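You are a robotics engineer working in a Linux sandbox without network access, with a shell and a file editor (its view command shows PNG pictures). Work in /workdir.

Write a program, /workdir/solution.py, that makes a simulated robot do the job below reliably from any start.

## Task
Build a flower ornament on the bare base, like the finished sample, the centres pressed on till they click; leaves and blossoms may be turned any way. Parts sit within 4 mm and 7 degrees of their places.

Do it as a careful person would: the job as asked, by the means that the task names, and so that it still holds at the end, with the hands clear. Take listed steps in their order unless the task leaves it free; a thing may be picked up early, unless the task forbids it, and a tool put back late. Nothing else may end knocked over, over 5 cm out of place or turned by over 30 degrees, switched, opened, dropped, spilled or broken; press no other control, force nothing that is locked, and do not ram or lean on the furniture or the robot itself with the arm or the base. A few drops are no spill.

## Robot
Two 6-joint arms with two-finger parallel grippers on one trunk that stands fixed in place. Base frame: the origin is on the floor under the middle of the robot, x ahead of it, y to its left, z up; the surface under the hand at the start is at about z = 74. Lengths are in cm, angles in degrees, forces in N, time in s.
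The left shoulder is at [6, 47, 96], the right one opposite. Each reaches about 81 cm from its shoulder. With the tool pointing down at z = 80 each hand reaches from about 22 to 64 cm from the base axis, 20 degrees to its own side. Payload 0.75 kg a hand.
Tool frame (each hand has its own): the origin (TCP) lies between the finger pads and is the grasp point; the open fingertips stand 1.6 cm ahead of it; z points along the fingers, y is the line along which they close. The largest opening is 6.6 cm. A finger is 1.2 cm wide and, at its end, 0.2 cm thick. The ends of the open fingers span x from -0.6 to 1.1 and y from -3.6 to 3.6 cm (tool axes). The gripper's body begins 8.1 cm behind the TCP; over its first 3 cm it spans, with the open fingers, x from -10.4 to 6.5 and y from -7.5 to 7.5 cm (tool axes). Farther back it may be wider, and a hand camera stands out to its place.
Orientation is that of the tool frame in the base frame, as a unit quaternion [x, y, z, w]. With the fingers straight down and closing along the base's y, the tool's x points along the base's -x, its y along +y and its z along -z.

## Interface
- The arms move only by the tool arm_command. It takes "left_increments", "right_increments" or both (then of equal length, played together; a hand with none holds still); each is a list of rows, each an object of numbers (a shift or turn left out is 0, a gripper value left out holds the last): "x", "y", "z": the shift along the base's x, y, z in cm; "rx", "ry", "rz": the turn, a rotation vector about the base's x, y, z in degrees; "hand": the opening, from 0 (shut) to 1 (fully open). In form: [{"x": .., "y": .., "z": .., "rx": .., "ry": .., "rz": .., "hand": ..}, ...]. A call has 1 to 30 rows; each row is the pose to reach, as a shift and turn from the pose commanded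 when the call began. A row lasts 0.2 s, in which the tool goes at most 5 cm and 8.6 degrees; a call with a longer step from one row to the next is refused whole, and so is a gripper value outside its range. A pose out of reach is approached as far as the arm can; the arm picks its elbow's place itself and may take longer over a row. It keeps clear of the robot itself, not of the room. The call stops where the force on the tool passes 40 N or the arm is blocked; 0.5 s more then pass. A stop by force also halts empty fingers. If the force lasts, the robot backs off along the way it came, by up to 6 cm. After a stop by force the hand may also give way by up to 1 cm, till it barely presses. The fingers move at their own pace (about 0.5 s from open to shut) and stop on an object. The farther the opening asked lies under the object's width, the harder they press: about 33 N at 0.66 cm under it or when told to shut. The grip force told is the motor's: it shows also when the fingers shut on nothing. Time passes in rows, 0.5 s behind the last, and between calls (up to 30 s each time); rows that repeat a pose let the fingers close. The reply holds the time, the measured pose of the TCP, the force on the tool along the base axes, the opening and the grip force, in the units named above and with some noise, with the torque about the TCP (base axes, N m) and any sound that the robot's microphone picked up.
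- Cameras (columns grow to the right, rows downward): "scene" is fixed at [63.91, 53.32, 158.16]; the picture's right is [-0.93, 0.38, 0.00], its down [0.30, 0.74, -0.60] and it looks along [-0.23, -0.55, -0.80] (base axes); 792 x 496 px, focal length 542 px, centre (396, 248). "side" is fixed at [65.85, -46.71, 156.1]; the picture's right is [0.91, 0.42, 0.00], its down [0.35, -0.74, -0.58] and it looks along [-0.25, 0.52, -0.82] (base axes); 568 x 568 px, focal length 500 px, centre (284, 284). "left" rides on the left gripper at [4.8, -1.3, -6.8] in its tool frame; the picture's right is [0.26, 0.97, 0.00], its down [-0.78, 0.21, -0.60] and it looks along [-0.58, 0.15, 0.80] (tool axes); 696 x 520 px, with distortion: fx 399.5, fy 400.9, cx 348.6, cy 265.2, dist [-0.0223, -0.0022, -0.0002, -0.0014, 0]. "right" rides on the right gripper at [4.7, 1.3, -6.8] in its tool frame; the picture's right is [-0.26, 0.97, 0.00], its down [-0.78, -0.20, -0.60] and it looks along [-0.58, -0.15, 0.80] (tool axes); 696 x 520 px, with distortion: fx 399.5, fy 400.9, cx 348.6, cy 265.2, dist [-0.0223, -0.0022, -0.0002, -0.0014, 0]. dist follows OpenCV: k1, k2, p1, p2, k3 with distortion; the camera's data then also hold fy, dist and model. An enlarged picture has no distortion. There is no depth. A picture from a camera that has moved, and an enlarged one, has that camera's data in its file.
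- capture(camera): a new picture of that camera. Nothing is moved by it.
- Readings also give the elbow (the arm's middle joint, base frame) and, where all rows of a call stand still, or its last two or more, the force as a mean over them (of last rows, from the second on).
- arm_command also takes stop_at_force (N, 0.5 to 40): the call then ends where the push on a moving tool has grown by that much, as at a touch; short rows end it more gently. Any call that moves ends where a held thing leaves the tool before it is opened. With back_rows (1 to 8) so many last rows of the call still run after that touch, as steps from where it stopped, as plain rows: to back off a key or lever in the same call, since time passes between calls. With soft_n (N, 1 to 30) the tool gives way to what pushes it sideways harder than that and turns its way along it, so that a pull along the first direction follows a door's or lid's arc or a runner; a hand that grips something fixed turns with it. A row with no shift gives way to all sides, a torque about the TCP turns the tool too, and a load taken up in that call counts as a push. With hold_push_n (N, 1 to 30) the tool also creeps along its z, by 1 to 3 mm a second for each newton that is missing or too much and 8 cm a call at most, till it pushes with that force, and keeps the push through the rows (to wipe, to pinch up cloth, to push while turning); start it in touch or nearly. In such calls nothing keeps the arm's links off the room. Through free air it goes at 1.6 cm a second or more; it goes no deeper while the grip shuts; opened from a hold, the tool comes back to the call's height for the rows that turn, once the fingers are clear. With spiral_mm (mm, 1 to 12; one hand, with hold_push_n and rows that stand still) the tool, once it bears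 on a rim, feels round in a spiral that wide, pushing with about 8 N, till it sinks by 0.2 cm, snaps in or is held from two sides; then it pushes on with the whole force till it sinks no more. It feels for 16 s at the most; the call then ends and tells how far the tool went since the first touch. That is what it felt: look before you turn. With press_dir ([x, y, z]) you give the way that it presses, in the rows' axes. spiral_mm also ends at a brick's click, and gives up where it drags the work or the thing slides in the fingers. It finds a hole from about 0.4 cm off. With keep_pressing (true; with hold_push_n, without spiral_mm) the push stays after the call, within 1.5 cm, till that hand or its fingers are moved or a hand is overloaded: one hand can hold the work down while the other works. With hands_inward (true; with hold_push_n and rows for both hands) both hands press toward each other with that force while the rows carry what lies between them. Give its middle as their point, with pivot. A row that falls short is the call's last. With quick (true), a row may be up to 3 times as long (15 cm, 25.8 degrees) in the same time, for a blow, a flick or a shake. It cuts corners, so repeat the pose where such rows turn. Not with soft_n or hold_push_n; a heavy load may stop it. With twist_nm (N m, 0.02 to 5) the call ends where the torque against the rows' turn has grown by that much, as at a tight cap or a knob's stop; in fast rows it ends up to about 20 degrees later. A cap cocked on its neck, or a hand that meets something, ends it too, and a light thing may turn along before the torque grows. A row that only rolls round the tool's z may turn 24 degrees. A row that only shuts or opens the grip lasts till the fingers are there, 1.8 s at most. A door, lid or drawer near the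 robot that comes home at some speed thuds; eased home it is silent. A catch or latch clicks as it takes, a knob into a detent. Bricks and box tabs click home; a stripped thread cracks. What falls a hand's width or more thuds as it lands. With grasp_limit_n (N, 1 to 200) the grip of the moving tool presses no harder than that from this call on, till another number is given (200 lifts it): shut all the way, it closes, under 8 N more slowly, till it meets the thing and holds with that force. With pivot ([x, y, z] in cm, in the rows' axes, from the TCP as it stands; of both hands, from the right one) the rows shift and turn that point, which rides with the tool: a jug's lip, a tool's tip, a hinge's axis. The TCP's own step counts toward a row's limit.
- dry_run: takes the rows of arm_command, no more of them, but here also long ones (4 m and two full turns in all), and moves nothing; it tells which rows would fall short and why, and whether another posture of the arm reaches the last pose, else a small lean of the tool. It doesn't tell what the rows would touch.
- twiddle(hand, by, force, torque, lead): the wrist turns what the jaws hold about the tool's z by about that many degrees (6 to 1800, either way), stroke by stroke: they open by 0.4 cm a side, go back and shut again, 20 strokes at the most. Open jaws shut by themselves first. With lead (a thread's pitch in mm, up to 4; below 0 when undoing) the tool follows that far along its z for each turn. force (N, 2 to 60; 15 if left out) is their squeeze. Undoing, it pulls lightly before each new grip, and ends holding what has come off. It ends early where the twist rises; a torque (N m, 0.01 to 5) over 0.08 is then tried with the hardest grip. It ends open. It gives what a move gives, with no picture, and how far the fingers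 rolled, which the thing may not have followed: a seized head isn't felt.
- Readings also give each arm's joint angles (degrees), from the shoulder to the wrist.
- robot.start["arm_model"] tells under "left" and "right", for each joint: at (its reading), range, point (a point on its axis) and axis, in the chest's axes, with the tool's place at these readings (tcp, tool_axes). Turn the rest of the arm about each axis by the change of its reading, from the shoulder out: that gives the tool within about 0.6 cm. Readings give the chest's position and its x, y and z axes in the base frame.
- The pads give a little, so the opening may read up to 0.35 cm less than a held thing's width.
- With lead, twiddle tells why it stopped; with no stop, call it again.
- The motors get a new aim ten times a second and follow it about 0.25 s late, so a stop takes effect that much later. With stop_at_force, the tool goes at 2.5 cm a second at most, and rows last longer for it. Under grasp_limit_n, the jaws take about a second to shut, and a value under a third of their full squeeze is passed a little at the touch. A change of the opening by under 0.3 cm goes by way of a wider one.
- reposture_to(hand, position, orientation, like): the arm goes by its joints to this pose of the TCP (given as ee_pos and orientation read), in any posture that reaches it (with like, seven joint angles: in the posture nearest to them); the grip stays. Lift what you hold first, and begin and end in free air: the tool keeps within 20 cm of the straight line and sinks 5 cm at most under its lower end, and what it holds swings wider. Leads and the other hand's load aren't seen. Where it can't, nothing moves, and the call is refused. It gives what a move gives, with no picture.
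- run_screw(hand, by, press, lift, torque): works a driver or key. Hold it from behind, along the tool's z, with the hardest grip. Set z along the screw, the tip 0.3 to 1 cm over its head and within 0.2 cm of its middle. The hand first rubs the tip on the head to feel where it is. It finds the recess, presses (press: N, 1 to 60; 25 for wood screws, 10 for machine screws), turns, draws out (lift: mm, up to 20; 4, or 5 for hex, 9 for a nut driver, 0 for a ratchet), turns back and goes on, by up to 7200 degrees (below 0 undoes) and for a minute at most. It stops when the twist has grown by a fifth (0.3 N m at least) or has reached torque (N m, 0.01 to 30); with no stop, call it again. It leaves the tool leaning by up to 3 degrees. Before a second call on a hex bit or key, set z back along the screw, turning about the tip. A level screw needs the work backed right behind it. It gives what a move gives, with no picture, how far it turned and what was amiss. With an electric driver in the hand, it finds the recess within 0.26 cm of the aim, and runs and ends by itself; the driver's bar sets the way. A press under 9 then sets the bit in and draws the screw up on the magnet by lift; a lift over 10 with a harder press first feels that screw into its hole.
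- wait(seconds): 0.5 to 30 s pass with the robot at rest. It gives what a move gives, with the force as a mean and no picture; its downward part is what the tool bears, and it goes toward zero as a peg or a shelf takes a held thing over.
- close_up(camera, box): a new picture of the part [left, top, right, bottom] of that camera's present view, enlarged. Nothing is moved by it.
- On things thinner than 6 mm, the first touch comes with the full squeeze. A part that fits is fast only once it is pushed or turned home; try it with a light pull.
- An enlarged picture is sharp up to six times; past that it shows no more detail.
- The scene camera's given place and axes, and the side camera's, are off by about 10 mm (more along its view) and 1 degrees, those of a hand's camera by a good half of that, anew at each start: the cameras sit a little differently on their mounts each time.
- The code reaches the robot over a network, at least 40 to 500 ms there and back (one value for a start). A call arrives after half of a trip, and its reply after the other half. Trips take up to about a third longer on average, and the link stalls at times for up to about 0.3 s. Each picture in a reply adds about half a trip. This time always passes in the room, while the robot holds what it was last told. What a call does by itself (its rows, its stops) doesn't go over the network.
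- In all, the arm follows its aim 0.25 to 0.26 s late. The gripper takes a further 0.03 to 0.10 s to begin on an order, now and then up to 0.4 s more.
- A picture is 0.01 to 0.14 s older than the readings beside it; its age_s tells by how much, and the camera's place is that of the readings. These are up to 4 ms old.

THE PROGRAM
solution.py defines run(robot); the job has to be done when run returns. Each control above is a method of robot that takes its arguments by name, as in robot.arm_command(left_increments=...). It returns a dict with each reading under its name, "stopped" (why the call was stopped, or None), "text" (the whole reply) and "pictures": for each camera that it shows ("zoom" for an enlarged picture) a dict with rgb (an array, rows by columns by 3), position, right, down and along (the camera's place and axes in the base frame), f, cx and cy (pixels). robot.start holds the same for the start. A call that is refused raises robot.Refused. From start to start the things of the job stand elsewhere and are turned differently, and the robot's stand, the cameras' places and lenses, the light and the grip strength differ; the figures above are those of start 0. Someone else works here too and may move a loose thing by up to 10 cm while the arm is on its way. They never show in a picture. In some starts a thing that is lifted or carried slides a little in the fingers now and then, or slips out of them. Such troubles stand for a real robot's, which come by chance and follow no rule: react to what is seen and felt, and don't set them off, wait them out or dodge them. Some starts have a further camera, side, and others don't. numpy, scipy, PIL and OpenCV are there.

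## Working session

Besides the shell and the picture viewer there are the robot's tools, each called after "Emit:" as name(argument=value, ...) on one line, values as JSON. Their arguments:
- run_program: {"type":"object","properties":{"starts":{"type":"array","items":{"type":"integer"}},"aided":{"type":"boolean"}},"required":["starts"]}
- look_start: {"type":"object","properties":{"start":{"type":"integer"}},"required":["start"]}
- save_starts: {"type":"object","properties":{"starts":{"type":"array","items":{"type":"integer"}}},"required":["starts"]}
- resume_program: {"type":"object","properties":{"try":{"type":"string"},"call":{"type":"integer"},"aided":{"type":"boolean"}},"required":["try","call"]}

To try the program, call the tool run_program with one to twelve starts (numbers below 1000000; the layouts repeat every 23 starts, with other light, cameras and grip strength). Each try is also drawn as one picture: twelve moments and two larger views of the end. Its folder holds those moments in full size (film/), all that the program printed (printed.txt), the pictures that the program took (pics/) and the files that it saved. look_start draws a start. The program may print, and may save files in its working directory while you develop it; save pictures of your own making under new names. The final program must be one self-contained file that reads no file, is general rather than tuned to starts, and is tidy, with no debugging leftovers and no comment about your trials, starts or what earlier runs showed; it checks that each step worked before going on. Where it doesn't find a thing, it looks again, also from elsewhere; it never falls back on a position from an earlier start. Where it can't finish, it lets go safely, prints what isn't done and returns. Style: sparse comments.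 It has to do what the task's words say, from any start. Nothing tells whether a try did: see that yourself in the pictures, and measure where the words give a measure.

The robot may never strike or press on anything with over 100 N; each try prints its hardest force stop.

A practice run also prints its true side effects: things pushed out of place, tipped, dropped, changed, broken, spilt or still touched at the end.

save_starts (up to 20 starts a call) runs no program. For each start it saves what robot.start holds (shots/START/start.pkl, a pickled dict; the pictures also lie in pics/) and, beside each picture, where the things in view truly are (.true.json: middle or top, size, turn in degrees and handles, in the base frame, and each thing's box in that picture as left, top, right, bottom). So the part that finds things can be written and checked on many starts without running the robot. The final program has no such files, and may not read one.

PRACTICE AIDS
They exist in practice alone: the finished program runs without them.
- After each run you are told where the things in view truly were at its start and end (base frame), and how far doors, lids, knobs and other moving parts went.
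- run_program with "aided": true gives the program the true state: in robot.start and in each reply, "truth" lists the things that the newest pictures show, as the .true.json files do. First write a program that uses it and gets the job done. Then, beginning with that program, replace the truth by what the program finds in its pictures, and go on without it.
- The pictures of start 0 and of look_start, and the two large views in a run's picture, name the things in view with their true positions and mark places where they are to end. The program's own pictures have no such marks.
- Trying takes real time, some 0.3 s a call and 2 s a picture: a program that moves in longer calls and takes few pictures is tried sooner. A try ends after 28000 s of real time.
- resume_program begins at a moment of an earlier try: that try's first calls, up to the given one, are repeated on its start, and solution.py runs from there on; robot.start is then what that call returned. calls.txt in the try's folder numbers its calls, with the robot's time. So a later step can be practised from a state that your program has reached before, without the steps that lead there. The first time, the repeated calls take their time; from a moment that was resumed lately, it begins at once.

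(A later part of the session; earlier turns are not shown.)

```bash
cd /workdir && ls && ls src && wc -l src/*.py && cat build.py
```

```text
a.txt
b.txt
build.py
cal007.pkl
centres.pkl
chk.py
chk2.py
dbg
dev.py
devtail.py
e1.py
e2.py
e3.py
e4.py
e60.py
e61.py
ed.py
h0.pkl
h1.pkl
holds
lint.py
mont.py
o.png
old
pics
pops.py
runs
s023_135.pkl
shots
solution.py
src
start0
sv
t1.py
t10.py
t11.py
t12.py
t13.py
t14.py
t15.py
t16.py
t17.py
t18.py
t19.py
t2.py
t20.py
t21.py
t22.py
t22_1.pkl
t22_2.pkl
t23.py
t24.py
t25.py
t26.py
t27.py
t28.py
t29.py
t3.py
t30.py
t31.pkl
t31.py
t32.py
t33.py
t34.py
t35.py
t36.py
t37.py
t38.py
t39.py
t4.py
t40.py
t41.py
t42.py
t43.py
t5.py
t6.py
t60.py
t61.py
t62.py
t63.py
t64.py
t65.py
t66.py
t67.py
t68.py
t69.py
t8.py
t9.py
v
v.png
x1.py
x2.py
x3.py
x4.py
x5.py
x6.py
x7.py
x8.py
x9.py
00_head.py
10_shapes.py
20_vision.py
30_arm.py
40_calibration.py
45_space.py
50_finding.py
55_bench.py
60_planning.py
70_handling.py
80_job.py
   108 src/00_head.py
   146 src/10_shapes.py
   359 src/20_vision.py
   256 src/30_arm.py
    81 src/40_calibration.py
   176 src/45_space.py
   173 src/50_finding.py
   455 src/55_bench.py
   266 src/60_planning.py
   456 src/70_handling.py
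   110 src/80_job.py
  2586 total
import glob,sys,re
src=''.join(open(f).read() for f in sorted(glob.glob('/workdir/src/*.py')))
if len(sys.argv)>1 and sys.argv[1]=='final':
    src=''.join(l for l in src.splitlines(True) if not l.rstrip().endswith('#D'))
else:
    for f in sys.argv[1:]: src+=open(f).read()
    src+=open('/workdir/devtail.py').read()
compile(src,'solution.py','exec')
open('/workdir/solution.py','w').write(src); print(len(src.splitlines()),'lines')
```

```bash
cd /workdir && cat src/80_job.py
```

```text
# ---------------------------------------------------------------- the job

class Job:
    def __init__(self, bench):
        self.bench, self.seats = bench, seats_on(bench.base)

    def move(self, part, way):
        if isinstance(way, Drag):
            log("MOVE drag", part, part.T[:3, 3], way.merit, way.arm.hand, *way[2:])  #D
            drag(self.bench, part, way)
            return
        log("MOVE", part, part.T[:3, 3], way.merit, way.arm.hand, way.hold, way.tilt, "to", way.to if way.to in self.seats else way.to.T[:3, 3])  #D
        take(self.bench, way.arm, part, way.hold, way.tilt)
        way.to.firm = put(self.bench, way.arm, way.to)
        part.handy = True
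        if way.to in self.seats:
            part.seat, way.to.part = way.to, part

    def clear_the_way(self):
        """Brings nearer the parts that the flowers would shut off."""
        for part in self.bench.loose():
            seat = next((seat for seat in self.seats if seat.part is None and seat.takes(part)), None)
            for _ in range(5 if seat and not part.length and not part.handy else 0):
                planner = Planner(self.bench, part, seat)
                part.handy = part.handy or (not part.awry and best_merit(planner.takings(finished=True)) > -2.5)
                ways = [] if part.handy else planner.ways(to_seat=False)
                if not ways:
                    break
                self.move(part, ways[0])

    def candidates(self, seat):
        """The parts that could go on a seat; the table is searched if none is known, or if a part has just gone missing."""
        bench = self.bench
        if bench.last_seen is not None or not any(seat.takes(part) for part in bench.parts):
            near, bench.last_seen = bench.last_seen, None
            bench.search(bench.base.T[:3, 3] if near is None else near, bench.complete)
        return [part for part in bench.parts if seat.takes(part)]

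    def fill(self, seat):
        """One go toward filling a seat; tells whether there was anything to try."""
        parts = self.candidates(seat)
        if seat.length:
            self.clear_the_way()
        options = [(way, part) for part in parts for way in Planner(self.bench, part, seat).ways()[:1]]
        if options:
            way, part = max(options, key=lambda option: option[0].merit + 3 * option[1].fallen)
            self.move(part, way)
        else: log("NO WAY", seat, [p.T[:3, 3] for p in parts])  #D
        return bool(options)

    def order(self):
        """Hearts first, then any stem that needs an empty hole to change hands in, then the flowers from short to tall."""
        def rank(seat):
            planners = [Planner(self.bench, part, seat) for part in self.bench.parts if seat.length and seat.takes(part)]
            return 0 if seat.kind == "heart" else 1 if any(not planner.direct(planner.takings()) for planner in planners) else 2

        return sorted(self.seats, key=rank)

    def recover(self):
        """After a failure: frees the hands, and makes sure of the base if a part could not be put on."""
        bench = self.bench
        for arm in [arm for arm in bench.arms if arm.held]:
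            arm.rest()
            arm.bodies()
            if arm.holding:
                put_down(bench, arm)
                bench.park(arm)
                bench.check_base()
            else:
                forget(bench, arm.held, "has slipped out")

    def build(self):
        for seat in self.order() * 3:
            for _ in range(6):
                if seat.part or (seat.after and not seat.after.part):
                    break
                try:
                    self.recover()
                    if not self.fill(seat):
                        break
                except (Failed, ValueError, self.bench.robot.Refused) as error:
                    log("FAILED", error if isinstance(error, Failed) else traceback.format_exc())  #D
                    print(f"Trying again: {error}.")


def attempt(robot, step, *arguments):
    """Gives a step three goes; tells whether it went through."""
    for _ in range(3):
        try:
            step(*arguments)
            return True
        except (Failed, ValueError, robot.Refused) as error:
            log("FAILED", error if isinstance(error, Failed) else traceback.format_exc())  #D
            print(f"A step failed: {error}.")
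    return False


def run(robot):
    bench, left = Bench(robot), ["the whole ornament"]
    if attempt(robot, bench.survey):
        for p in bench.parts: log("part", p, p.T[:2, 3], heading(p.T[:3, 0]), p.score)  #D
        job = Job(bench)
        attempt(robot, job.build)
        attempt(robot, job.recover)
        left = [str(seat) for seat in job.seats if not seat.firm]
    for arm in bench.arms:
        attempt(robot, bench.park, arm)
    print("Not done: " + ", ".join(left) + "." if left else "The ornament is finished.")
```

```bash
cd /workdir && cp -r src old/src_030 && python3 build.py final && grep -nE "\blog\(|\bshow\(|traceback|#D|open\(|pickle|truth" solution.py; python3 lint.py; sed -n 1,620p solution.py
```

```text
2548 lines
923:    tint = np.log(colours / colours.mean(1, keepdims=True))
1192:    return -colour_at(view, np.log(view.rgb.max(2) + 0.02), apply(T, spots))
1216:        light = np.log(laid_out(view, view.rgb.min(2), grid)[0] + 0.02) + 0.7
2222:                    gain = np.log(self.vagueness(self.lines + [line])) if self.lines else 0.0
unused global _
unused global _
unused global _
unused global _
unused global _
unused global _
unused global _
undefined set()
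lines 2548 longest [135, 136, 136, 136, 136, 136, 137, 137, 137, 139] over 140: 0
"""Builds the clay flower ornament: hearts on the pegs, then stem, leaf, blossom and centre for each flower.

Every part is located by fitting its outline to the pictures. One hand carries it, and both
hand cameras line it up with its place before it is lowered.
"""
import collections
import contextlib
import copy
import functools
import itertools
import math

import cv2
import numpy as np
from scipy.spatial import ConvexHull
from scipy.spatial.transform import Rotation

cv2.setNumThreads(1)

HANDS = ("left", "right")
UP = np.array([0.0, 0.0, 1.0])
TABLE = 74.0


class Failed(Exception):
    """A step did not work out; the caller may look again and retry."""


class FellShort(Failed):
    """An arm stopped well short of where it was sent, as it may where its wrist comes straight."""


# ---------------------------------------------------------------- geometry

def unit(v):
    return np.asarray(v, float) / (np.linalg.norm(v) + 1e-12)


def turn(rotvec):
    angle = math.hypot(*rotvec) + 1e-30
    x, y, z = (float(v) / angle for v in rotvec)
    c, s = math.cos(angle), math.sin(angle)
    k = 1 - c
    return np.array([[c + x * x * k, x * y * k - z * s, x * z * k + y * s],
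                     [x * y * k + z * s, c + y * y * k, y * z * k - x * s],
                     [x * z * k - y * s, y * z * k + x * s, c + z * z * k]])


def rotvec(R):
    cosine, axis = (R[0, 0] + R[1, 1] + R[2, 2] - 1) / 2, np.array([R[2, 1] - R[1, 2], R[0, 2] - R[2, 0], R[1, 0] - R[0, 1]]) / 2
    if cosine < -0.9:
        return Rotation.from_matrix(R).as_rotvec()
    sine = math.hypot(*axis) + 1e-30
    return axis * (math.atan2(sine, cosine) / sine)


def yawed(degrees):
    return turn([0, 0, np.radians(degrees)])


def pose(p=(0, 0, 0), R=np.eye(3)):
    T = np.zeros((4, 4))
    T[:3, :3], T[:3, 3], T[3, 3] = R, p, 1
    return T


def inverse(T):
    return pose(-T[:3, :3].T @ T[:3, 3], T[:3, :3].T)


def apply(T, points):
    return np.asarray(points, float) @ T[:3, :3].T + T[:3, 3]


def shifted(T, d):
    return pose(T[:3, 3] + d, T[:3, :3])


def heading(v):
    return np.degrees(np.arctan2(v[1], v[0]))


def toward(degrees):
    return np.array([np.cos(np.radians(degrees)), np.sin(np.radians(degrees)), 0.0])


def wrap(degrees, period=360.0):
    return (degrees + period / 2) % period - period / 2


def angle_between(a, b):
    return np.degrees(np.arccos(np.clip(unit(a) @ unit(b), -1, 1)))


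def swing(a, b):
    """The shortest rotation that takes direction a to direction b."""
    return turn(unit(np.cross(a, b)) * np.radians(angle_between(a, b)))


def flat(v):
    return float(np.hypot(v[0], v[1]))


def tool_axes(azimuth, tilt):
    """Fingers closing level, leaning by tilt from straight down toward the azimuth."""
    z = toward(azimuth) * np.sin(np.radians(tilt)) - UP * np.cos(np.radians(tilt))
    y = toward(azimuth + 90)
    return np.column_stack([np.cross(y, z), y, z])


# ---------------------------------------------------------------- the kit, in cm

class Shape:
    """Convex pieces and hole rims. rough: how far the thing strays from them; grain: step of a search;
    balls and block: stand-ins for keeping clear of it; halo: how much more than itself it is taken to hide."""

    def __init__(self, pieces, holes=(), balls=(), block=None, rough=0.02, grain=0.12, halo=0.1, exact_from=-np.inf):
        self.pieces, self.holes, self.block = [np.asarray(p, float) for p in pieces], list(holes), block
        self.balls = np.array(balls, float).reshape(-1, 4) if block is None else top_edge(*block)
        self.rough, self.grain, self.halo, self.exact_from = rough, grain, halo, exact_from
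        self.cloud = np.vstack([p[::1 + len(p) // 40] for p in self.pieces])
        self.middle = (self.cloud.min(0) + self.cloud.max(0)) / 2
        self.radius = np.linalg.norm(self.cloud - self.middle, axis=1).max()
        self.faces = [np.unique(ConvexHull(p).equations.round(4), axis=0) for p in self.pieces]


def ring(radius, z, x=0.0, y=0.0, n=32):
    a = np.arange(n) * 2 * np.pi / n
    return np.column_stack([x + radius * np.cos(a), y + radius * np.sin(a), np.full(n, z)])


def lathe(*profile):
    return np.vstack([ring(r, z) for r, z in profile])


def square(side, z):
    return np.array([(x * side / 2, y * side / 2, z) for x in (-1, 1) for y in (-1, 1)])


def arc(x, y, a, b, first, last, n):
    t = np.radians(np.linspace(first, last, n))
    return np.column_stack([x + a * np.cos(t), y + b * np.sin(t)])


def slab(length, width, height):
    a = np.linspace(-0.5, 0.5, 15)
    rim = [(u * length, v * width) for u in a for v in (-0.5, 0.5)] + [(v * length, u * width) for u in a for v in (-0.5, 0.5)]
    return np.array([(x, y, z) for x, y in rim for z in (0, height)])


def top_edge(length, width, height):
    ends = square(1, height) * [length, width, 1]
    sides = [np.linspace(ends[i], ends[j], int(flat(ends[i] - ends[j]) / 1.2) + 2) for i, j in ((0, 1), (1, 3), (3, 2), (2, 0))]
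    return np.pad(np.vstack(sides), ((0, 0), (0, 1)))


def pillow(border, *levels):
    """A flat convex piece: its border, counter-clockwise, is drawn in by some way at each height."""
    border = np.asarray(border, float)
    along = np.roll(border, -1, 0) - np.roll(border, 1, 0)
    outward = np.column_stack([along[:, 1], -along[:, 0]]) / np.linalg.norm(along, axis=1)[:, None]
    return np.vstack([np.column_stack([border - inset * outward, np.full(len(border), z)]) for inset, z in levels])


def blossom_shape():
    petal = pillow(np.vstack([arc(1.849, 0, 1.02, 1.128, -108, 108, 17), [(0.8, 0.75), (0, 0), (0.8, -0.75)]]),
                   (0.06, 0), (0, 0.15), (0, 0.84), (0.06, 0.96), (0.25, 1.06))
    rim = np.vstack([ring(2.3, 0.55, n=15), ring(1.2, 0.55, n=6)])
    return Shape([petal @ yawed(72 * k).T for k in range(5)], [ring(0.329, 1.0, n=20)],
                 [(*p, 0.58) for p in rim], rough=0.025)


def leaf_shape():
    quarter = [(2.843, 0.02), (2.7, 0.166), (2.2, 0.448), (1.5, 0.7), (0.9, 0.914), (0.45, 1.085), (0, 1.152)]
    half = quarter + [(-x, y) for x, y in quarter[-2::-1]]
    return Shape([pillow(half + [(-x, -y) for x, y in half], (0.06, 0), (0, 0.11), (0, 0.8), (0.155, 0.88))],
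                 [ring(0.641, 0.942, n=24)],
                 [(x, y, 0.5, 0.55) for x, y in ((0, 0.6), (0, -0.6), (1.2, 0), (-1.2, 0), (2.3, 0), (-2.3, 0))])


def heart_shape():
    lobe = pillow(np.vstack([arc(1.103, 0.638, 1.061, 1.021, -35, 170, 19), [(-0.3, 0), (0, -1.688), (1.331, -0.609)]]),
                  (0.05, 0), (0, 0.11), (0, 0.99), (0.05, 1.1), (0.25, 1.15))
    tip = pillow([(0.03, -1.88), (0.45, -1.28), (-0.45, -1.28), (-0.03, -1.88)], (0.05, 0.02), (0, 0.11), (0, 0.99), (0.1, 1.09))
    return Shape([lobe, lobe * [-1, 1, 1], tip], [square(0.866, 1.145)],
                 [(s * x, y, 0.6, 0.6) for x, y in ((1.55, 0.6), (0.9, 1.05), (0.9, -0.3), (0.1, -1.25)) for s in (1, -1)])


def stem_shape(length):
    collar, shoulder = length - COLLAR, length - SHOULDER
    return Shape([lathe((0.5, 0), (0.584, 0.09), (0.584, collar - 0.3)),
                  lathe((0.584, collar - 0.59), (0.883, collar - 0.3), (0.883, collar)),
                  lathe((0.584, collar), (0.584, shoulder - 0.085), (0.5, shoulder)),
                  lathe((0.286, shoulder), (0.286, length - 0.095), (0.19, length))],
                 balls=[(0, 0, z, 0.6) for z in np.linspace(0.6, length - 0.6, int(length))] + [(0, 0, collar - 0.2, 0.9)],
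                 rough=0.012, grain=0.08)


@functools.lru_cache(64)
def gripper(opening):
    """Both fingers in the tool frame; only their last 3.5 cm are exact."""
    tip = np.array([(0.92, 0.01, 1.66), (-0.08, 0.01, 1.66), (0.92, 0.15, 1.66), (-0.08, 0.15, 1.66),
                    (1.82, 0.45, -3), (-1.79, 0.47, -3), (1.82, 2.22, -3), (-1.79, 1.6, -3)])
    root = np.array([(x, y, z) for x, z in ((1.7, -2.3), (2.9, -3.8), (3.1, -5.5), (-1.6, -2.5), (-2.7, -5.5))
                     for y in (0.45 - 0.09 * (z + 3), 2.2 - 0.3 * (z + 3))])
    return Shape([piece * [1, side, 1] + [0, side * opening / 2, 0] for piece in (tip, root) for side in (1, -1)],
                 rough=0.012, grain=0.06, exact_from=-1.8)


def hand_boxes(opening, side):
    """The hand as boxes in the tool frame, fingertips first: low corner, high corner, and how much each is padded."""
    y, eye, boxes = opening / 2, 1.35 * side, []
    for x0, x1, y0, y1, z0, z1, pad in ((-0.3, 1.0, 0, 0.45, 0.9, 1.6, 0), (-0.65, 1.15, 0.05, 0.8, 0, 0.9, 0),
                                        (-1.05, 1.35, 0.15, 1.2, -1, 0, 0.05), (-1.5, 1.6, 0.25, 1.6, -2.2, -1, 0.1),
                                        (-1.9, 1.9, 0.35, 2.0, -3.4, -2.2, 0.1), (-2.4, 2.25, 0.45, 2.3, -4.5, -3.4, 0.1),
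                                        (-2.6, 2.6, 0.45, 2.4, -7.3, -4.5, 0.1)):
        boxes += [(x0, y + y0, z0, x1, y + y1, z1, pad), (x0, -y - y1, z0, x1, -y - y0, z1, pad)]
    boxes += [(-2.2, -7.5, -10, 2, 7.5, -7.4, 0.4), (-10.4, -2.4, -13, -3, 2.4, -9.3, 0.6), (-2.8, -3, -23, 2.8, 3, -11, 0.7),
              (-3, -4.5, -12.5, 3.3, 4.5, -9, 0.4), (2, eye - 0.5, -8.4, 4.5, eye + 0.5, -7.7, 0.3),
              (5.4, eye - 0.4, -7.6, 5.4, eye + 0.4, -7.6, 1.35)]
    boxes = np.array(boxes, float)
    return boxes[:, :3], boxes[:, 3:6], boxes[:, 6]


def corners(low, high):
    return np.where((np.arange(8)[:, None] >> np.arange(3)) % 2, high[..., None, :], low[..., None, :])


# hue from, hue to, saturation where it begins to count and where it counts fully
COLOURS = {"clay": (8, 27, 0.28, 0.42), "green": (72, 140, 0.16, 0.28), "pink": (322, 356, 0.12, 0.24),
           "blue": (195, 222, 0.18, 0.32), "purple": (262, 305, 0.12, 0.24), "red": (345, 368, 0.35, 0.52),
           "orange": (20, 38, 0.50, 0.64), "yellow": (36, 60, 0.40, 0.58), "wood": (28, 52, 0.18, 0.32)}

BASE_TOP, FOOT, PEG_TOP = 3.0, 0.9, 4.2
COLLAR, SHOULDER, BLOSSOM_HEIGHT = 4.86, 1.89, 1.04
# as on the sample: the hole in the base, the stem's length and the blossom's colour; the peg and its heart
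FLOWERS = [((3.5, 2.3), 9.6, "white"), ((-10.5, 2.3), 11.6, "pink"), ((10.5, 2.7), 13.6, "purple"), ((-3.5, 2.7), 15.6, "blue")]
HEARTS = [((-7.0, -2.27), "red"), ((7.0, -2.27), "orange")]

BASE = Shape([slab(28, 10.6, BASE_TOP)], [ring(0.64, BASE_TOP, *hole) for hole, _, _ in FLOWERS],
             block=(28, 10.6, BASE_TOP), rough=0.015, grain=0.3, halo=-0.02)
PEG = Shape([np.vstack([square(0.8, 0), square(0.8, 1.11), square(0.62, PEG_TOP - BASE_TOP)])], balls=[(0, 0, 0.7, 0.6)],
            rough=0.012, grain=0.08, exact_from=0.1)
RACK = Shape([slab(21.6, 4.3, BASE_TOP)], block=(22, 4.7, BASE_TOP), halo=0.15)
SOCKET = Shape([slab(5.4, 5.4, BASE_TOP)], halo=0.15)
STAND = Shape([slab(36, 120, 6)], block=(36, 120, 6.1))
PALM = Shape(corners(*hand_boxes(0, 0)[:2])[14:17], halo=0.3)
LINK = Shape([square(7, -3).tolist() + square(7, 33).tolist()])
LENGTHS = [length for _, length, _ in FLOWERS]
SHAPES = {**{length: stem_shape(length) for length in LENGTHS}, "blossom": blossom_shape(), "leaf": leaf_shape(), "heart": heart_shape(),
          "centre": Shape([lathe((0.861, 0), (0.941, 0.074), (0.938, 0.851), (0.836, 1.148), (0.45, 1.34), (0.1, 1.4))],
                          balls=[(0, 0, 0.6, 0.95)], grain=0.08)}
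# after how many degrees each kind looks the same again; 0 for the round ones
PERIOD = {"blossom": 72, "leaf": 180, "heart": 360, "centre": 0, "stem": 0}


# ---------------------------------------------------------------- outline fitting

def doubt(shift, angle, about=(0, 0, 0)):
    """Covariance of a pose in its own axes, from deviations in cm and in degrees about a point."""
    root = np.diag(np.r_[np.broadcast_to(shift, 3), np.radians(np.broadcast_to(angle, 3))])
    root[:3, 3:] = np.cross(about, root[3:, 3:]).T
    return root @ root.T


def difference(A, B):
    D = inverse(A) @ B
    return np.r_[D[:3, 3], rotvec(D[:3, :3])]


class Body:
    """A frame whose pose relative to its parent is uncertain (with a covariance) or given (without)."""

    def __init__(self, local, covariance=None, parent=None, shape=None, colour=None):
        self.local, self.prior = np.array(local), np.array(local)
        self.parent, self.shape, self.colour = parent, shape, colour
        self.covariance = self.spread = covariance

    @property
    def origin(self):
        return self

    @property
    def T(self):
        return self.local if self.parent is None else self.parent.T @ self.local

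    def chain(self):
        return [self] + (self.parent.chain() if self.parent else [])

    def assume(self, local, covariance):
        self.local, self.prior, self.covariance = np.array(local), np.array(local), covariance


class Twin(Body):
    """A held part as one view saw it: the same place in the hand, wherever the hand has gone since."""
    origin = None
    local = property(lambda self: self.origin.local)
    covariance = property(lambda self: self.origin.covariance)

    def __init__(self, part):
        self.origin, self.parent, self.shape, self.colour = part, part.parent, part.shape, part.colour


class View:
    """An undistorted picture, seen from the body of its camera."""

    def __init__(self, picture, camera, gain, blockers=()):
        self.camera, self.blockers = camera, list(blockers)
        self.f, self.centre = picture["f"], np.array([picture["cx"], picture["cy"]], float)
        self.picture, self.gain, self.cache = picture, np.float32(gain / 255), {}
        self.size = np.array(picture["rgb"].shape[1::-1])

    def balanced(self, burnt):
        """Without the colour cast, which glare has lost already; burnt: so has each channel that is at its limit."""
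        raw = self.picture["rgb"].astype(np.float32)
        glare = np.maximum(ramp(raw.min(2, keepdims=True), 200, 250), burnt * ramp(raw, 246, 254))
        return cv2.GaussianBlur(raw * (self.gain + (self.gain.max() - self.gain) * glare), (0, 0), 0.8)

    @property
    def rgb(self):
        if "rgb" not in self.cache:
            self.cache["rgb"] = self.balanced(False)
        return self.cache["rgb"]

    @property
    def hsv(self):
        """Hue, saturation and value, each for both readings of the burnt channels."""
        if "hsv" not in self.cache:
            self.cache["hsv"] = np.stack([cv2.split(cv2.cvtColor(rgb, cv2.COLOR_RGB2HSV)) for rgb in (self.rgb, self.balanced(True))], 1)
        return self.cache["hsv"]

    @property
    def feature(self):
        """Brightness and two colour contrasts, in which edges are sought."""
        if "feature" not in self.cache:
            r, g, b = cv2.split(np.sqrt(self.rgb + 0.02))
            self.cache["feature"] = cv2.merge([(r + g + b) / 3, 1.3 * (r - g), 0.9 * (g - b)])
        return self.cache["feature"]

    def project(self, points):
        local = apply(inverse(self.camera.T), points)
        depth = local[..., 2]
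        return self.centre + self.f * local[..., :2] / np.maximum(depth, 0.1)[..., None], depth

    def rays(self, uv):
        xy = (np.asarray(uv, float) - self.centre) / self.f
        return np.concatenate([xy, np.ones_like(xy[..., :1])], -1) @ self.camera.T[:3, :3].T

    def on_plane(self, uv, height):
        origin, rays = self.camera.T[:3, 3], self.rays(uv)
        return origin + rays * ((height - origin[2]) / np.minimum(rays[..., 2], -1e-3))[..., None]

    def inside(self, uv, margin=0):
        return np.all((uv >= margin) & (uv <= self.size - 1 - margin), -1)

    def likeness(self, colour):
        """How well each pixel matches a colour, from 0 to 1."""
        if colour not in self.cache:
            h, s, v = self.hsv
            if colour == "white":
                m = ramp(s, 0.34, 0.22) * ramp(v, 0.25, 0.45)
            elif colour == "dark":
                m = ramp(v, 0.9, 0.1)
            elif colour == "glare":
                m = ramp(self.picture["rgb"].max(2)[None].astype(np.float32), 215, 235)
            else:
                low, high, dull, vivid = COLOURS[colour]
                off = np.abs(wrap(h - (low + high) / 2)) - (high - low) / 2
                m = ramp(off, 8 + 30 * ramp(v, 0.3, 0.15) * (colour == "green"), 0) * ramp(s, dull, vivid) * ramp(s * v, 0.02, 0.05)
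            self.cache[colour] = m.max(0).astype(np.float32)
        return self.cache[colour]

    def edges(self, shrink):
        """Edge strength across eight directions, in a picture made smaller."""
        if shrink not in self.cache:
            small = cv2.resize(self.feature, None, fx=1 / shrink, fy=1 / shrink, interpolation=cv2.INTER_AREA)
            gx, gy = (cv2.Sobel(small, cv2.CV_32F, *d) / 4 for d in ((1, 0), (0, 1)))
            total = np.sqrt((gx * gx + gy * gy).sum(2))
            maps = []
            for a in np.arange(8) * np.pi / 8:
                across = np.linalg.norm(gx * np.float32(np.cos(a)) + gy * np.float32(np.sin(a)), axis=2)
                maps.append(cv2.GaussianBlur((across / (total + 1e-6)) ** 6 * total / (total + 0.05), (0, 0), 0.8))
            self.cache[shrink] = np.array(maps)
        return self.cache[shrink]


def ramp(x, zero, one):
    return np.clip((x - zero) / (one - zero), 0, 1)


def pick_pixels(image, uv):
    uv = uv.astype(np.float32)
    return cv2.remap(image, uv[..., 0], uv[..., 1], cv2.INTER_LINEAR, borderMode=cv2.BORDER_REPLICATE)


class Patch:
    """The picture of one convex piece of a body."""

    def __init__(self, view, points):
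        uv, depth = view.project(points)
        front = depth > 0.8
        self.seen = front.sum() > 2
        if not self.seen:
            return
        uv, depth, points = uv[front], depth[front], points[front]
        order = cv2.convexHull(uv.astype(np.float32), returnPoints=False)[:, 0]
        self.uv, self.depth, self.points = uv[order], depth[order], points[order]
        self.side = np.roll(self.uv, -1, 0) - self.uv
        self.length = np.linalg.norm(self.side, axis=1) + 1e-9
        self.normal = np.column_stack([self.side[:, 1], -self.side[:, 0]]) / self.length[:, None]
        self.offset = (self.normal * self.uv).sum(1)
        self.seen = len(order) > 2 and bool(np.all(self.uv.max(0) > -200) and np.all(self.uv.min(0) < view.size + 200))

    def distance(self, uv):
        return (uv @ self.normal.T - self.offset).max(1)

    def border(self, step):
        ends = np.cumsum(self.length)
        along = np.arange(step / 2, min(ends[-1], 4000 * step), step)
        i = np.searchsorted(ends, along)
        j = (i + 1) % len(ends)
        t = 1 - (ends[i] - along) / self.length[i]
        w = t / self.depth[j] / (t / self.depth[j] + (1 - t) / self.depth[i])
        points = self.points[i] + w[:, None] * (self.points[j] - self.points[i])
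        return points, self.uv[i] + t[:, None] * self.side[i], self.normal[i]


def patches(view, body):
    T = body.T
    return [p for p in (Patch(view, apply(T, piece)) for piece in body.shape.pieces) if p.seen]


def hidden(view, body, points):
    """Which of these points lie behind another body."""
    covered, origin = np.zeros(len(points), bool), view.camera.T[:3, 3]
    far = np.linalg.norm(points - origin, axis=1)
    rays = (points - origin) / far[:, None]
    others = [(other.T, other.shape) for other in view.blockers if body is None or other.origin is not body.origin]
    middles = np.reshape([T[:3, :3] @ shape.middle + T[:3, 3] for T, shape in others], (-1, 3)) - origin
    depth = middles @ rays.T
    apart = (middles ** 2).sum(1)[:, None] - depth ** 2 + (depth - np.clip(depth, 0, far)) ** 2
    close = apart < (np.array([shape.radius for _, shape in others])[:, None] + 0.5) ** 2
    for k in np.flatnonzero(close.any(1)):
        (T, shape), near = others[k], np.flatnonzero(close[k])
        eye, along = apply(inverse(T), origin), rays[near] @ T[:3, :3]
        for faces in shape.faces:
            slope = along @ faces[:, :3].T
            at = (shape.halo - faces[:, :3] @ eye - faces[:, 3]) / np.where(np.abs(slope) < 1e-9, 1e-9, slope)
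            enter, leave = np.where(slope < -1e-9, at, 0).max(1), np.where(slope < -1e-9, np.inf, at).min(1)
            covered[near] |= (enter < leave) & (enter < far[near]) & (leave > 1)
    return covered


def outline(view, body, step=5.0, margin=4):
    """Visible border samples of a body: points, pixels, outward normals, and whether they rim a hole."""
    own, T = patches(view, body), body.T
    eye = apply(inverse(T), view.camera.T[:3, 3])
    holes = [Patch(view, apply(T, rim)) for rim in body.shape.holes if unit(eye - rim.mean(0))[2] > 0.12]
    found = [np.zeros((0, 8))]
    for p in own + [h for h in holes if h.seen]:
        is_hole = p not in own
        points, uv, normal = p.border(step / 2 if is_hole else step)
        keep = view.inside(uv, margin) & ((points - T[:3, 3]) @ T[:3, 2] > body.shape.exact_from)
        for other in own:
            if other is not p and not is_hole:
                keep &= other.distance(uv + normal) > 0
        found.append(np.column_stack([points, uv, normal, np.full(len(uv), is_hole)])[keep])
    found = np.vstack(found)
    found = found[~hidden(view, body, found[:, :3])]
    return found[:, :3], found[:, 3:5], found[:, 5:7], found[:, 7] > 0


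def seek_edges(view, body, uv, normal, is_hole, reach):
    """The offset along each normal of the edge that best fits the body's colour, and its quality."""
    stride = max(1.0, reach / 12)
    n = int(np.ceil(reach / stride)) + 3
    s = np.arange(-n, n + 1) * stride
    line = uv[:, None] + s[None, :, None] * normal[:, None]
    feature, like = pick_pixels(view.feature, line), pick_pixels(view.likeness(body.colour), line)
    change = feature[:, 2:] - feature[:, :-2]
    strength = np.linalg.norm(change, axis=2)
    g = strength[:, 2:-2]
    inner, outer = (like[:, :-6] + like[:, 1:-5]) / 2, (like[:, 6:] + like[:, 5:-1]) / 2
    if body.colour == "white":
        fits = (0.25 + 0.75 * inner) * np.where(change[:, 2:-2, 0] < 0, 1.0, 0.6)
    elif body.colour == "dark":
        fits = np.where(change[:, 2:-2, 0] > 0, 1.0, 0.1)
    else:
        fits = (0.06 + 0.94 * inner) * (1 - 0.7 * outer)
    fits[is_hole] = ((0.3 + 0.7 * outer) * np.where(change[:, 2:-2, 0] > 0, 1.0, 0.3))[is_hole]
    peak = (g >= strength[:, 1:-3]) & (g >= strength[:, 3:-1]) & view.inside(line[:, 3:-3], 2)
    quality = fits * peak * ramp(g, 0.008, 0.04) * (0.6 + 0.4 * ramp(g, 0.04, 0.25))
    best = np.argmax(quality * np.exp(-0.7 * (s[3:-3] / reach) ** 2), 1)
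    row = np.arange(len(uv))
    before, at, after = (strength[row, best + k] for k in (1, 2, 3))
    fraction = np.clip(0.5 * (after - before) / np.maximum(2 * at - before - after, 1e-6), -0.5, 0.5)
    return s[best + 3] + fraction * stride, quality[row, best]


def leverage(free, body, points, slope):
    """How the points of a body move along their slopes when each free body moves."""
    J = np.zeros((len(points), 6 * len(free)))
    for b in body.chain():
        if b.origin in free:
            T, k = b.T, 6 * free.index(b.origin)
            J[:, k:k + 6] = np.hstack([slope @ T[:3, :3], np.cross(points - T[:3, 3], slope) @ T[:3, :3]])
    return J


def adjust(matches):
    """Moves the free bodies so that matched points land on their edges."""
    ends = [b for m in matches for b in (m["body"], m["view"].camera)]
    free = list(dict.fromkeys(b.origin for end in ends for b in end.chain() if b.covariance is not None))
    for _ in range(3):
        H, g = np.zeros((6 * len(free),) * 2), np.zeros(6 * len(free))
        for i, b in enumerate(free):
            k, J = slice(6 * i, 6 * i + 6), np.eye(6)
            J[:3, :3] = b.prior[:3, :3].T @ b.local[:3, :3]
            pull = J.T @ np.linalg.inv(b.covariance)
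            H[k, k] += pull @ J
            g[k] += pull @ difference(b.prior, b.local)
        for m in matches:
            view, points, normal = m["view"], apply(m["body"].T, m["points"]), m["normal"]
            uv, depth = view.project(points)
            error = ((uv - m["target"]) * normal).sum(1)
            slope = np.column_stack([view.f * normal, -((uv - view.centre) * normal).sum(1)])
            slope = slope @ view.camera.T[:3, :3].T / depth[:, None]
            J = leverage(free, m["body"], points, slope) - leverage(free, view.camera, points, slope)
            w = m["weight"] / (1 + (error / m["scale"]) ** 2) ** 2
            H += J.T @ (J * w[:, None])
            g += J.T @ (w * error)
        spread = np.linalg.inv(H)
        step = -spread @ g
        for i, b in enumerate(free):
            k = slice(6 * i, 6 * i + 6)
            b.local, b.spread = b.local @ pose(step[k][:3], turn(step[k][3:])), spread[k, k]


def fit(pairs, slack=(0.4, 0.25, 0.15, 0.08, 0.05), earlier=()):
    """Fits the bodies to their pictures together, and gives the matches; slack is how far each pass seeks, in cm."""
    for far in slack:
        matches = []
        for view, body in pairs:
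            points, uv, normal, is_hole = outline(view, body)
            if len(uv) < 4:
                continue
            px = view.f / view.project(points)[1]
            rough = np.where(is_hole, 0.012, body.shape.rough)
            reach = float(np.clip(np.median(px) * max(far, 2 * body.shape.rough), 2.5, 60))
            offset, quality = seek_edges(view, body, uv, normal, is_hole, reach)
            noise = np.hypot(0.5, rough * px)
            share = np.minimum(1, np.where(is_hole, 10.0, 5.0) / (0.6 * px))
            matches.append(dict(view=view, body=body, points=apply(inverse(body.T), points), normal=normal,
                                target=uv + offset[:, None] * normal, weight=quality * share / noise ** 2,
                                scale=np.maximum(2.2 * noise, 0.9 * far * px)))
        if matches:
            adjust(matches + list(earlier))
    return matches


def agreement(view, body, around=None):
    """The share of the visible outline (or of that around a point) that lies on a fitting edge, and its length in cm."""
    found = outline(view, body, 3.0)
    points, uv, normal, is_hole = found if around is None else (a[np.linalg.norm(found[0] - around, axis=1) < 3.4] for a in found)
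    if len(uv) < 6:
        return 0.0, 0.0
    px = view.f / view.project(points)[1]
    near = np.hypot(1.3, 2.2 * body.shape.rough * px)
    offset, quality = seek_edges(view, body, uv, normal, is_hole, max(2.5, 1.5 * float(np.median(near))))
    hit, length = (np.abs(offset) < near) * ramp(quality, 0.08, 0.35), np.where(is_hole, 1.5, 3.0) / px
    if body.colour in COLOURS:
        length *= 1 - 0.6 * (1 - hit) * pick_pixels(view.likeness("glare"), (uv - 2 * normal)[None])[0]
    return float(np.average(hit, weights=length)), float(length.sum())


def scan(view, body, radius, yaws=(0,)):
    """Seeks the body within radius cm of its place, at these turns, and moves it to the best match."""
    start = body.local.copy()
    px = view.f / max(2.0, np.median(view.project(apply(body.T, body.shape.cloud))[1]))
    shrink = int(np.clip(round(px * body.shape.grain), 1, 12))
    edges = view.edges(shrink)
    height, width = edges.shape[1:]
    like = cv2.resize(view.likeness(body.colour), (width, height), interpolation=cv2.INTER_AREA)
    n = int(min(radius * px / shrink + 2, 90))
    stack = np.pad(np.concatenate([edges, like[None]]), ((0, 0), (n + 4,) * 2, (n + 4,) * 2))
    windows = np.lib.stride_tricks.sliding_window_view(stack, (2 * n + 1, 2 * n + 1), (1, 2))
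    dy, dx = np.mgrid[-n:n + 1, -n:n + 1]
    penalty = 0.12 * (dx * dx + dy * dy) / n ** 2
    best = (-1.0, None)
    for yaw in yaws:
        body.local = start @ pose(R=yawed(yaw))
        points, uv, normal, is_hole = outline(view, body, 2.0 * shrink, 0)
        if len(uv) < 8:
            continue
        bins = np.round(np.arctan2(normal[:, 1], normal[:, 0]) / (np.pi / 8)).astype(int) % 8
        chosen = np.arange(0, len(uv), 1 + len(uv) // 100)
        rim, score = chosen[~is_hole[chosen]], 0.0
        terms = [(rim, 8, -2.0, 0.3)] if body.colour == "white" else [(rim, 8, -2.0, 0.7), (rim, 8, 2.0, -0.45)]
        for i, layer, out, weight in [(chosen, bins[chosen], 0.0, 1.0)] + terms:
            x, y = np.clip(np.round((uv[i] + 0.5) / shrink + 3.5 + out * normal[i]).astype(int), 0, (width + 7, height + 7)).T
            score = score + weight * windows[layer, y, x].sum(0)
        score = score / len(chosen) - penalty
        k = np.unravel_index(np.argmax(score), score.shape)
        if score[k] > best[0]:
            match = dict(view=view, body=body, points=apply(inverse(body.T), points), normal=normal,
                         target=uv + shrink * np.array([dx[k], dy[k]]), scale=1e4,
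                         weight=np.full(len(uv), 30.0 / len(uv) / shrink ** 2))
            best = (float(score[k]), yaw, match)
    body.local = start
    if best[1] is not None:
        body.local, body.prior = start @ pose(R=yawed(best[1])), body.prior @ pose(R=yawed(best[1]))
        adjust([best[2]])
    return best[0]


# ---------------------------------------------------------------- arm kinematics

class Kinematics:
    """Joints in radians: waist, shoulder, elbow, forearm roll, wrist pitch, wrist roll."""
```

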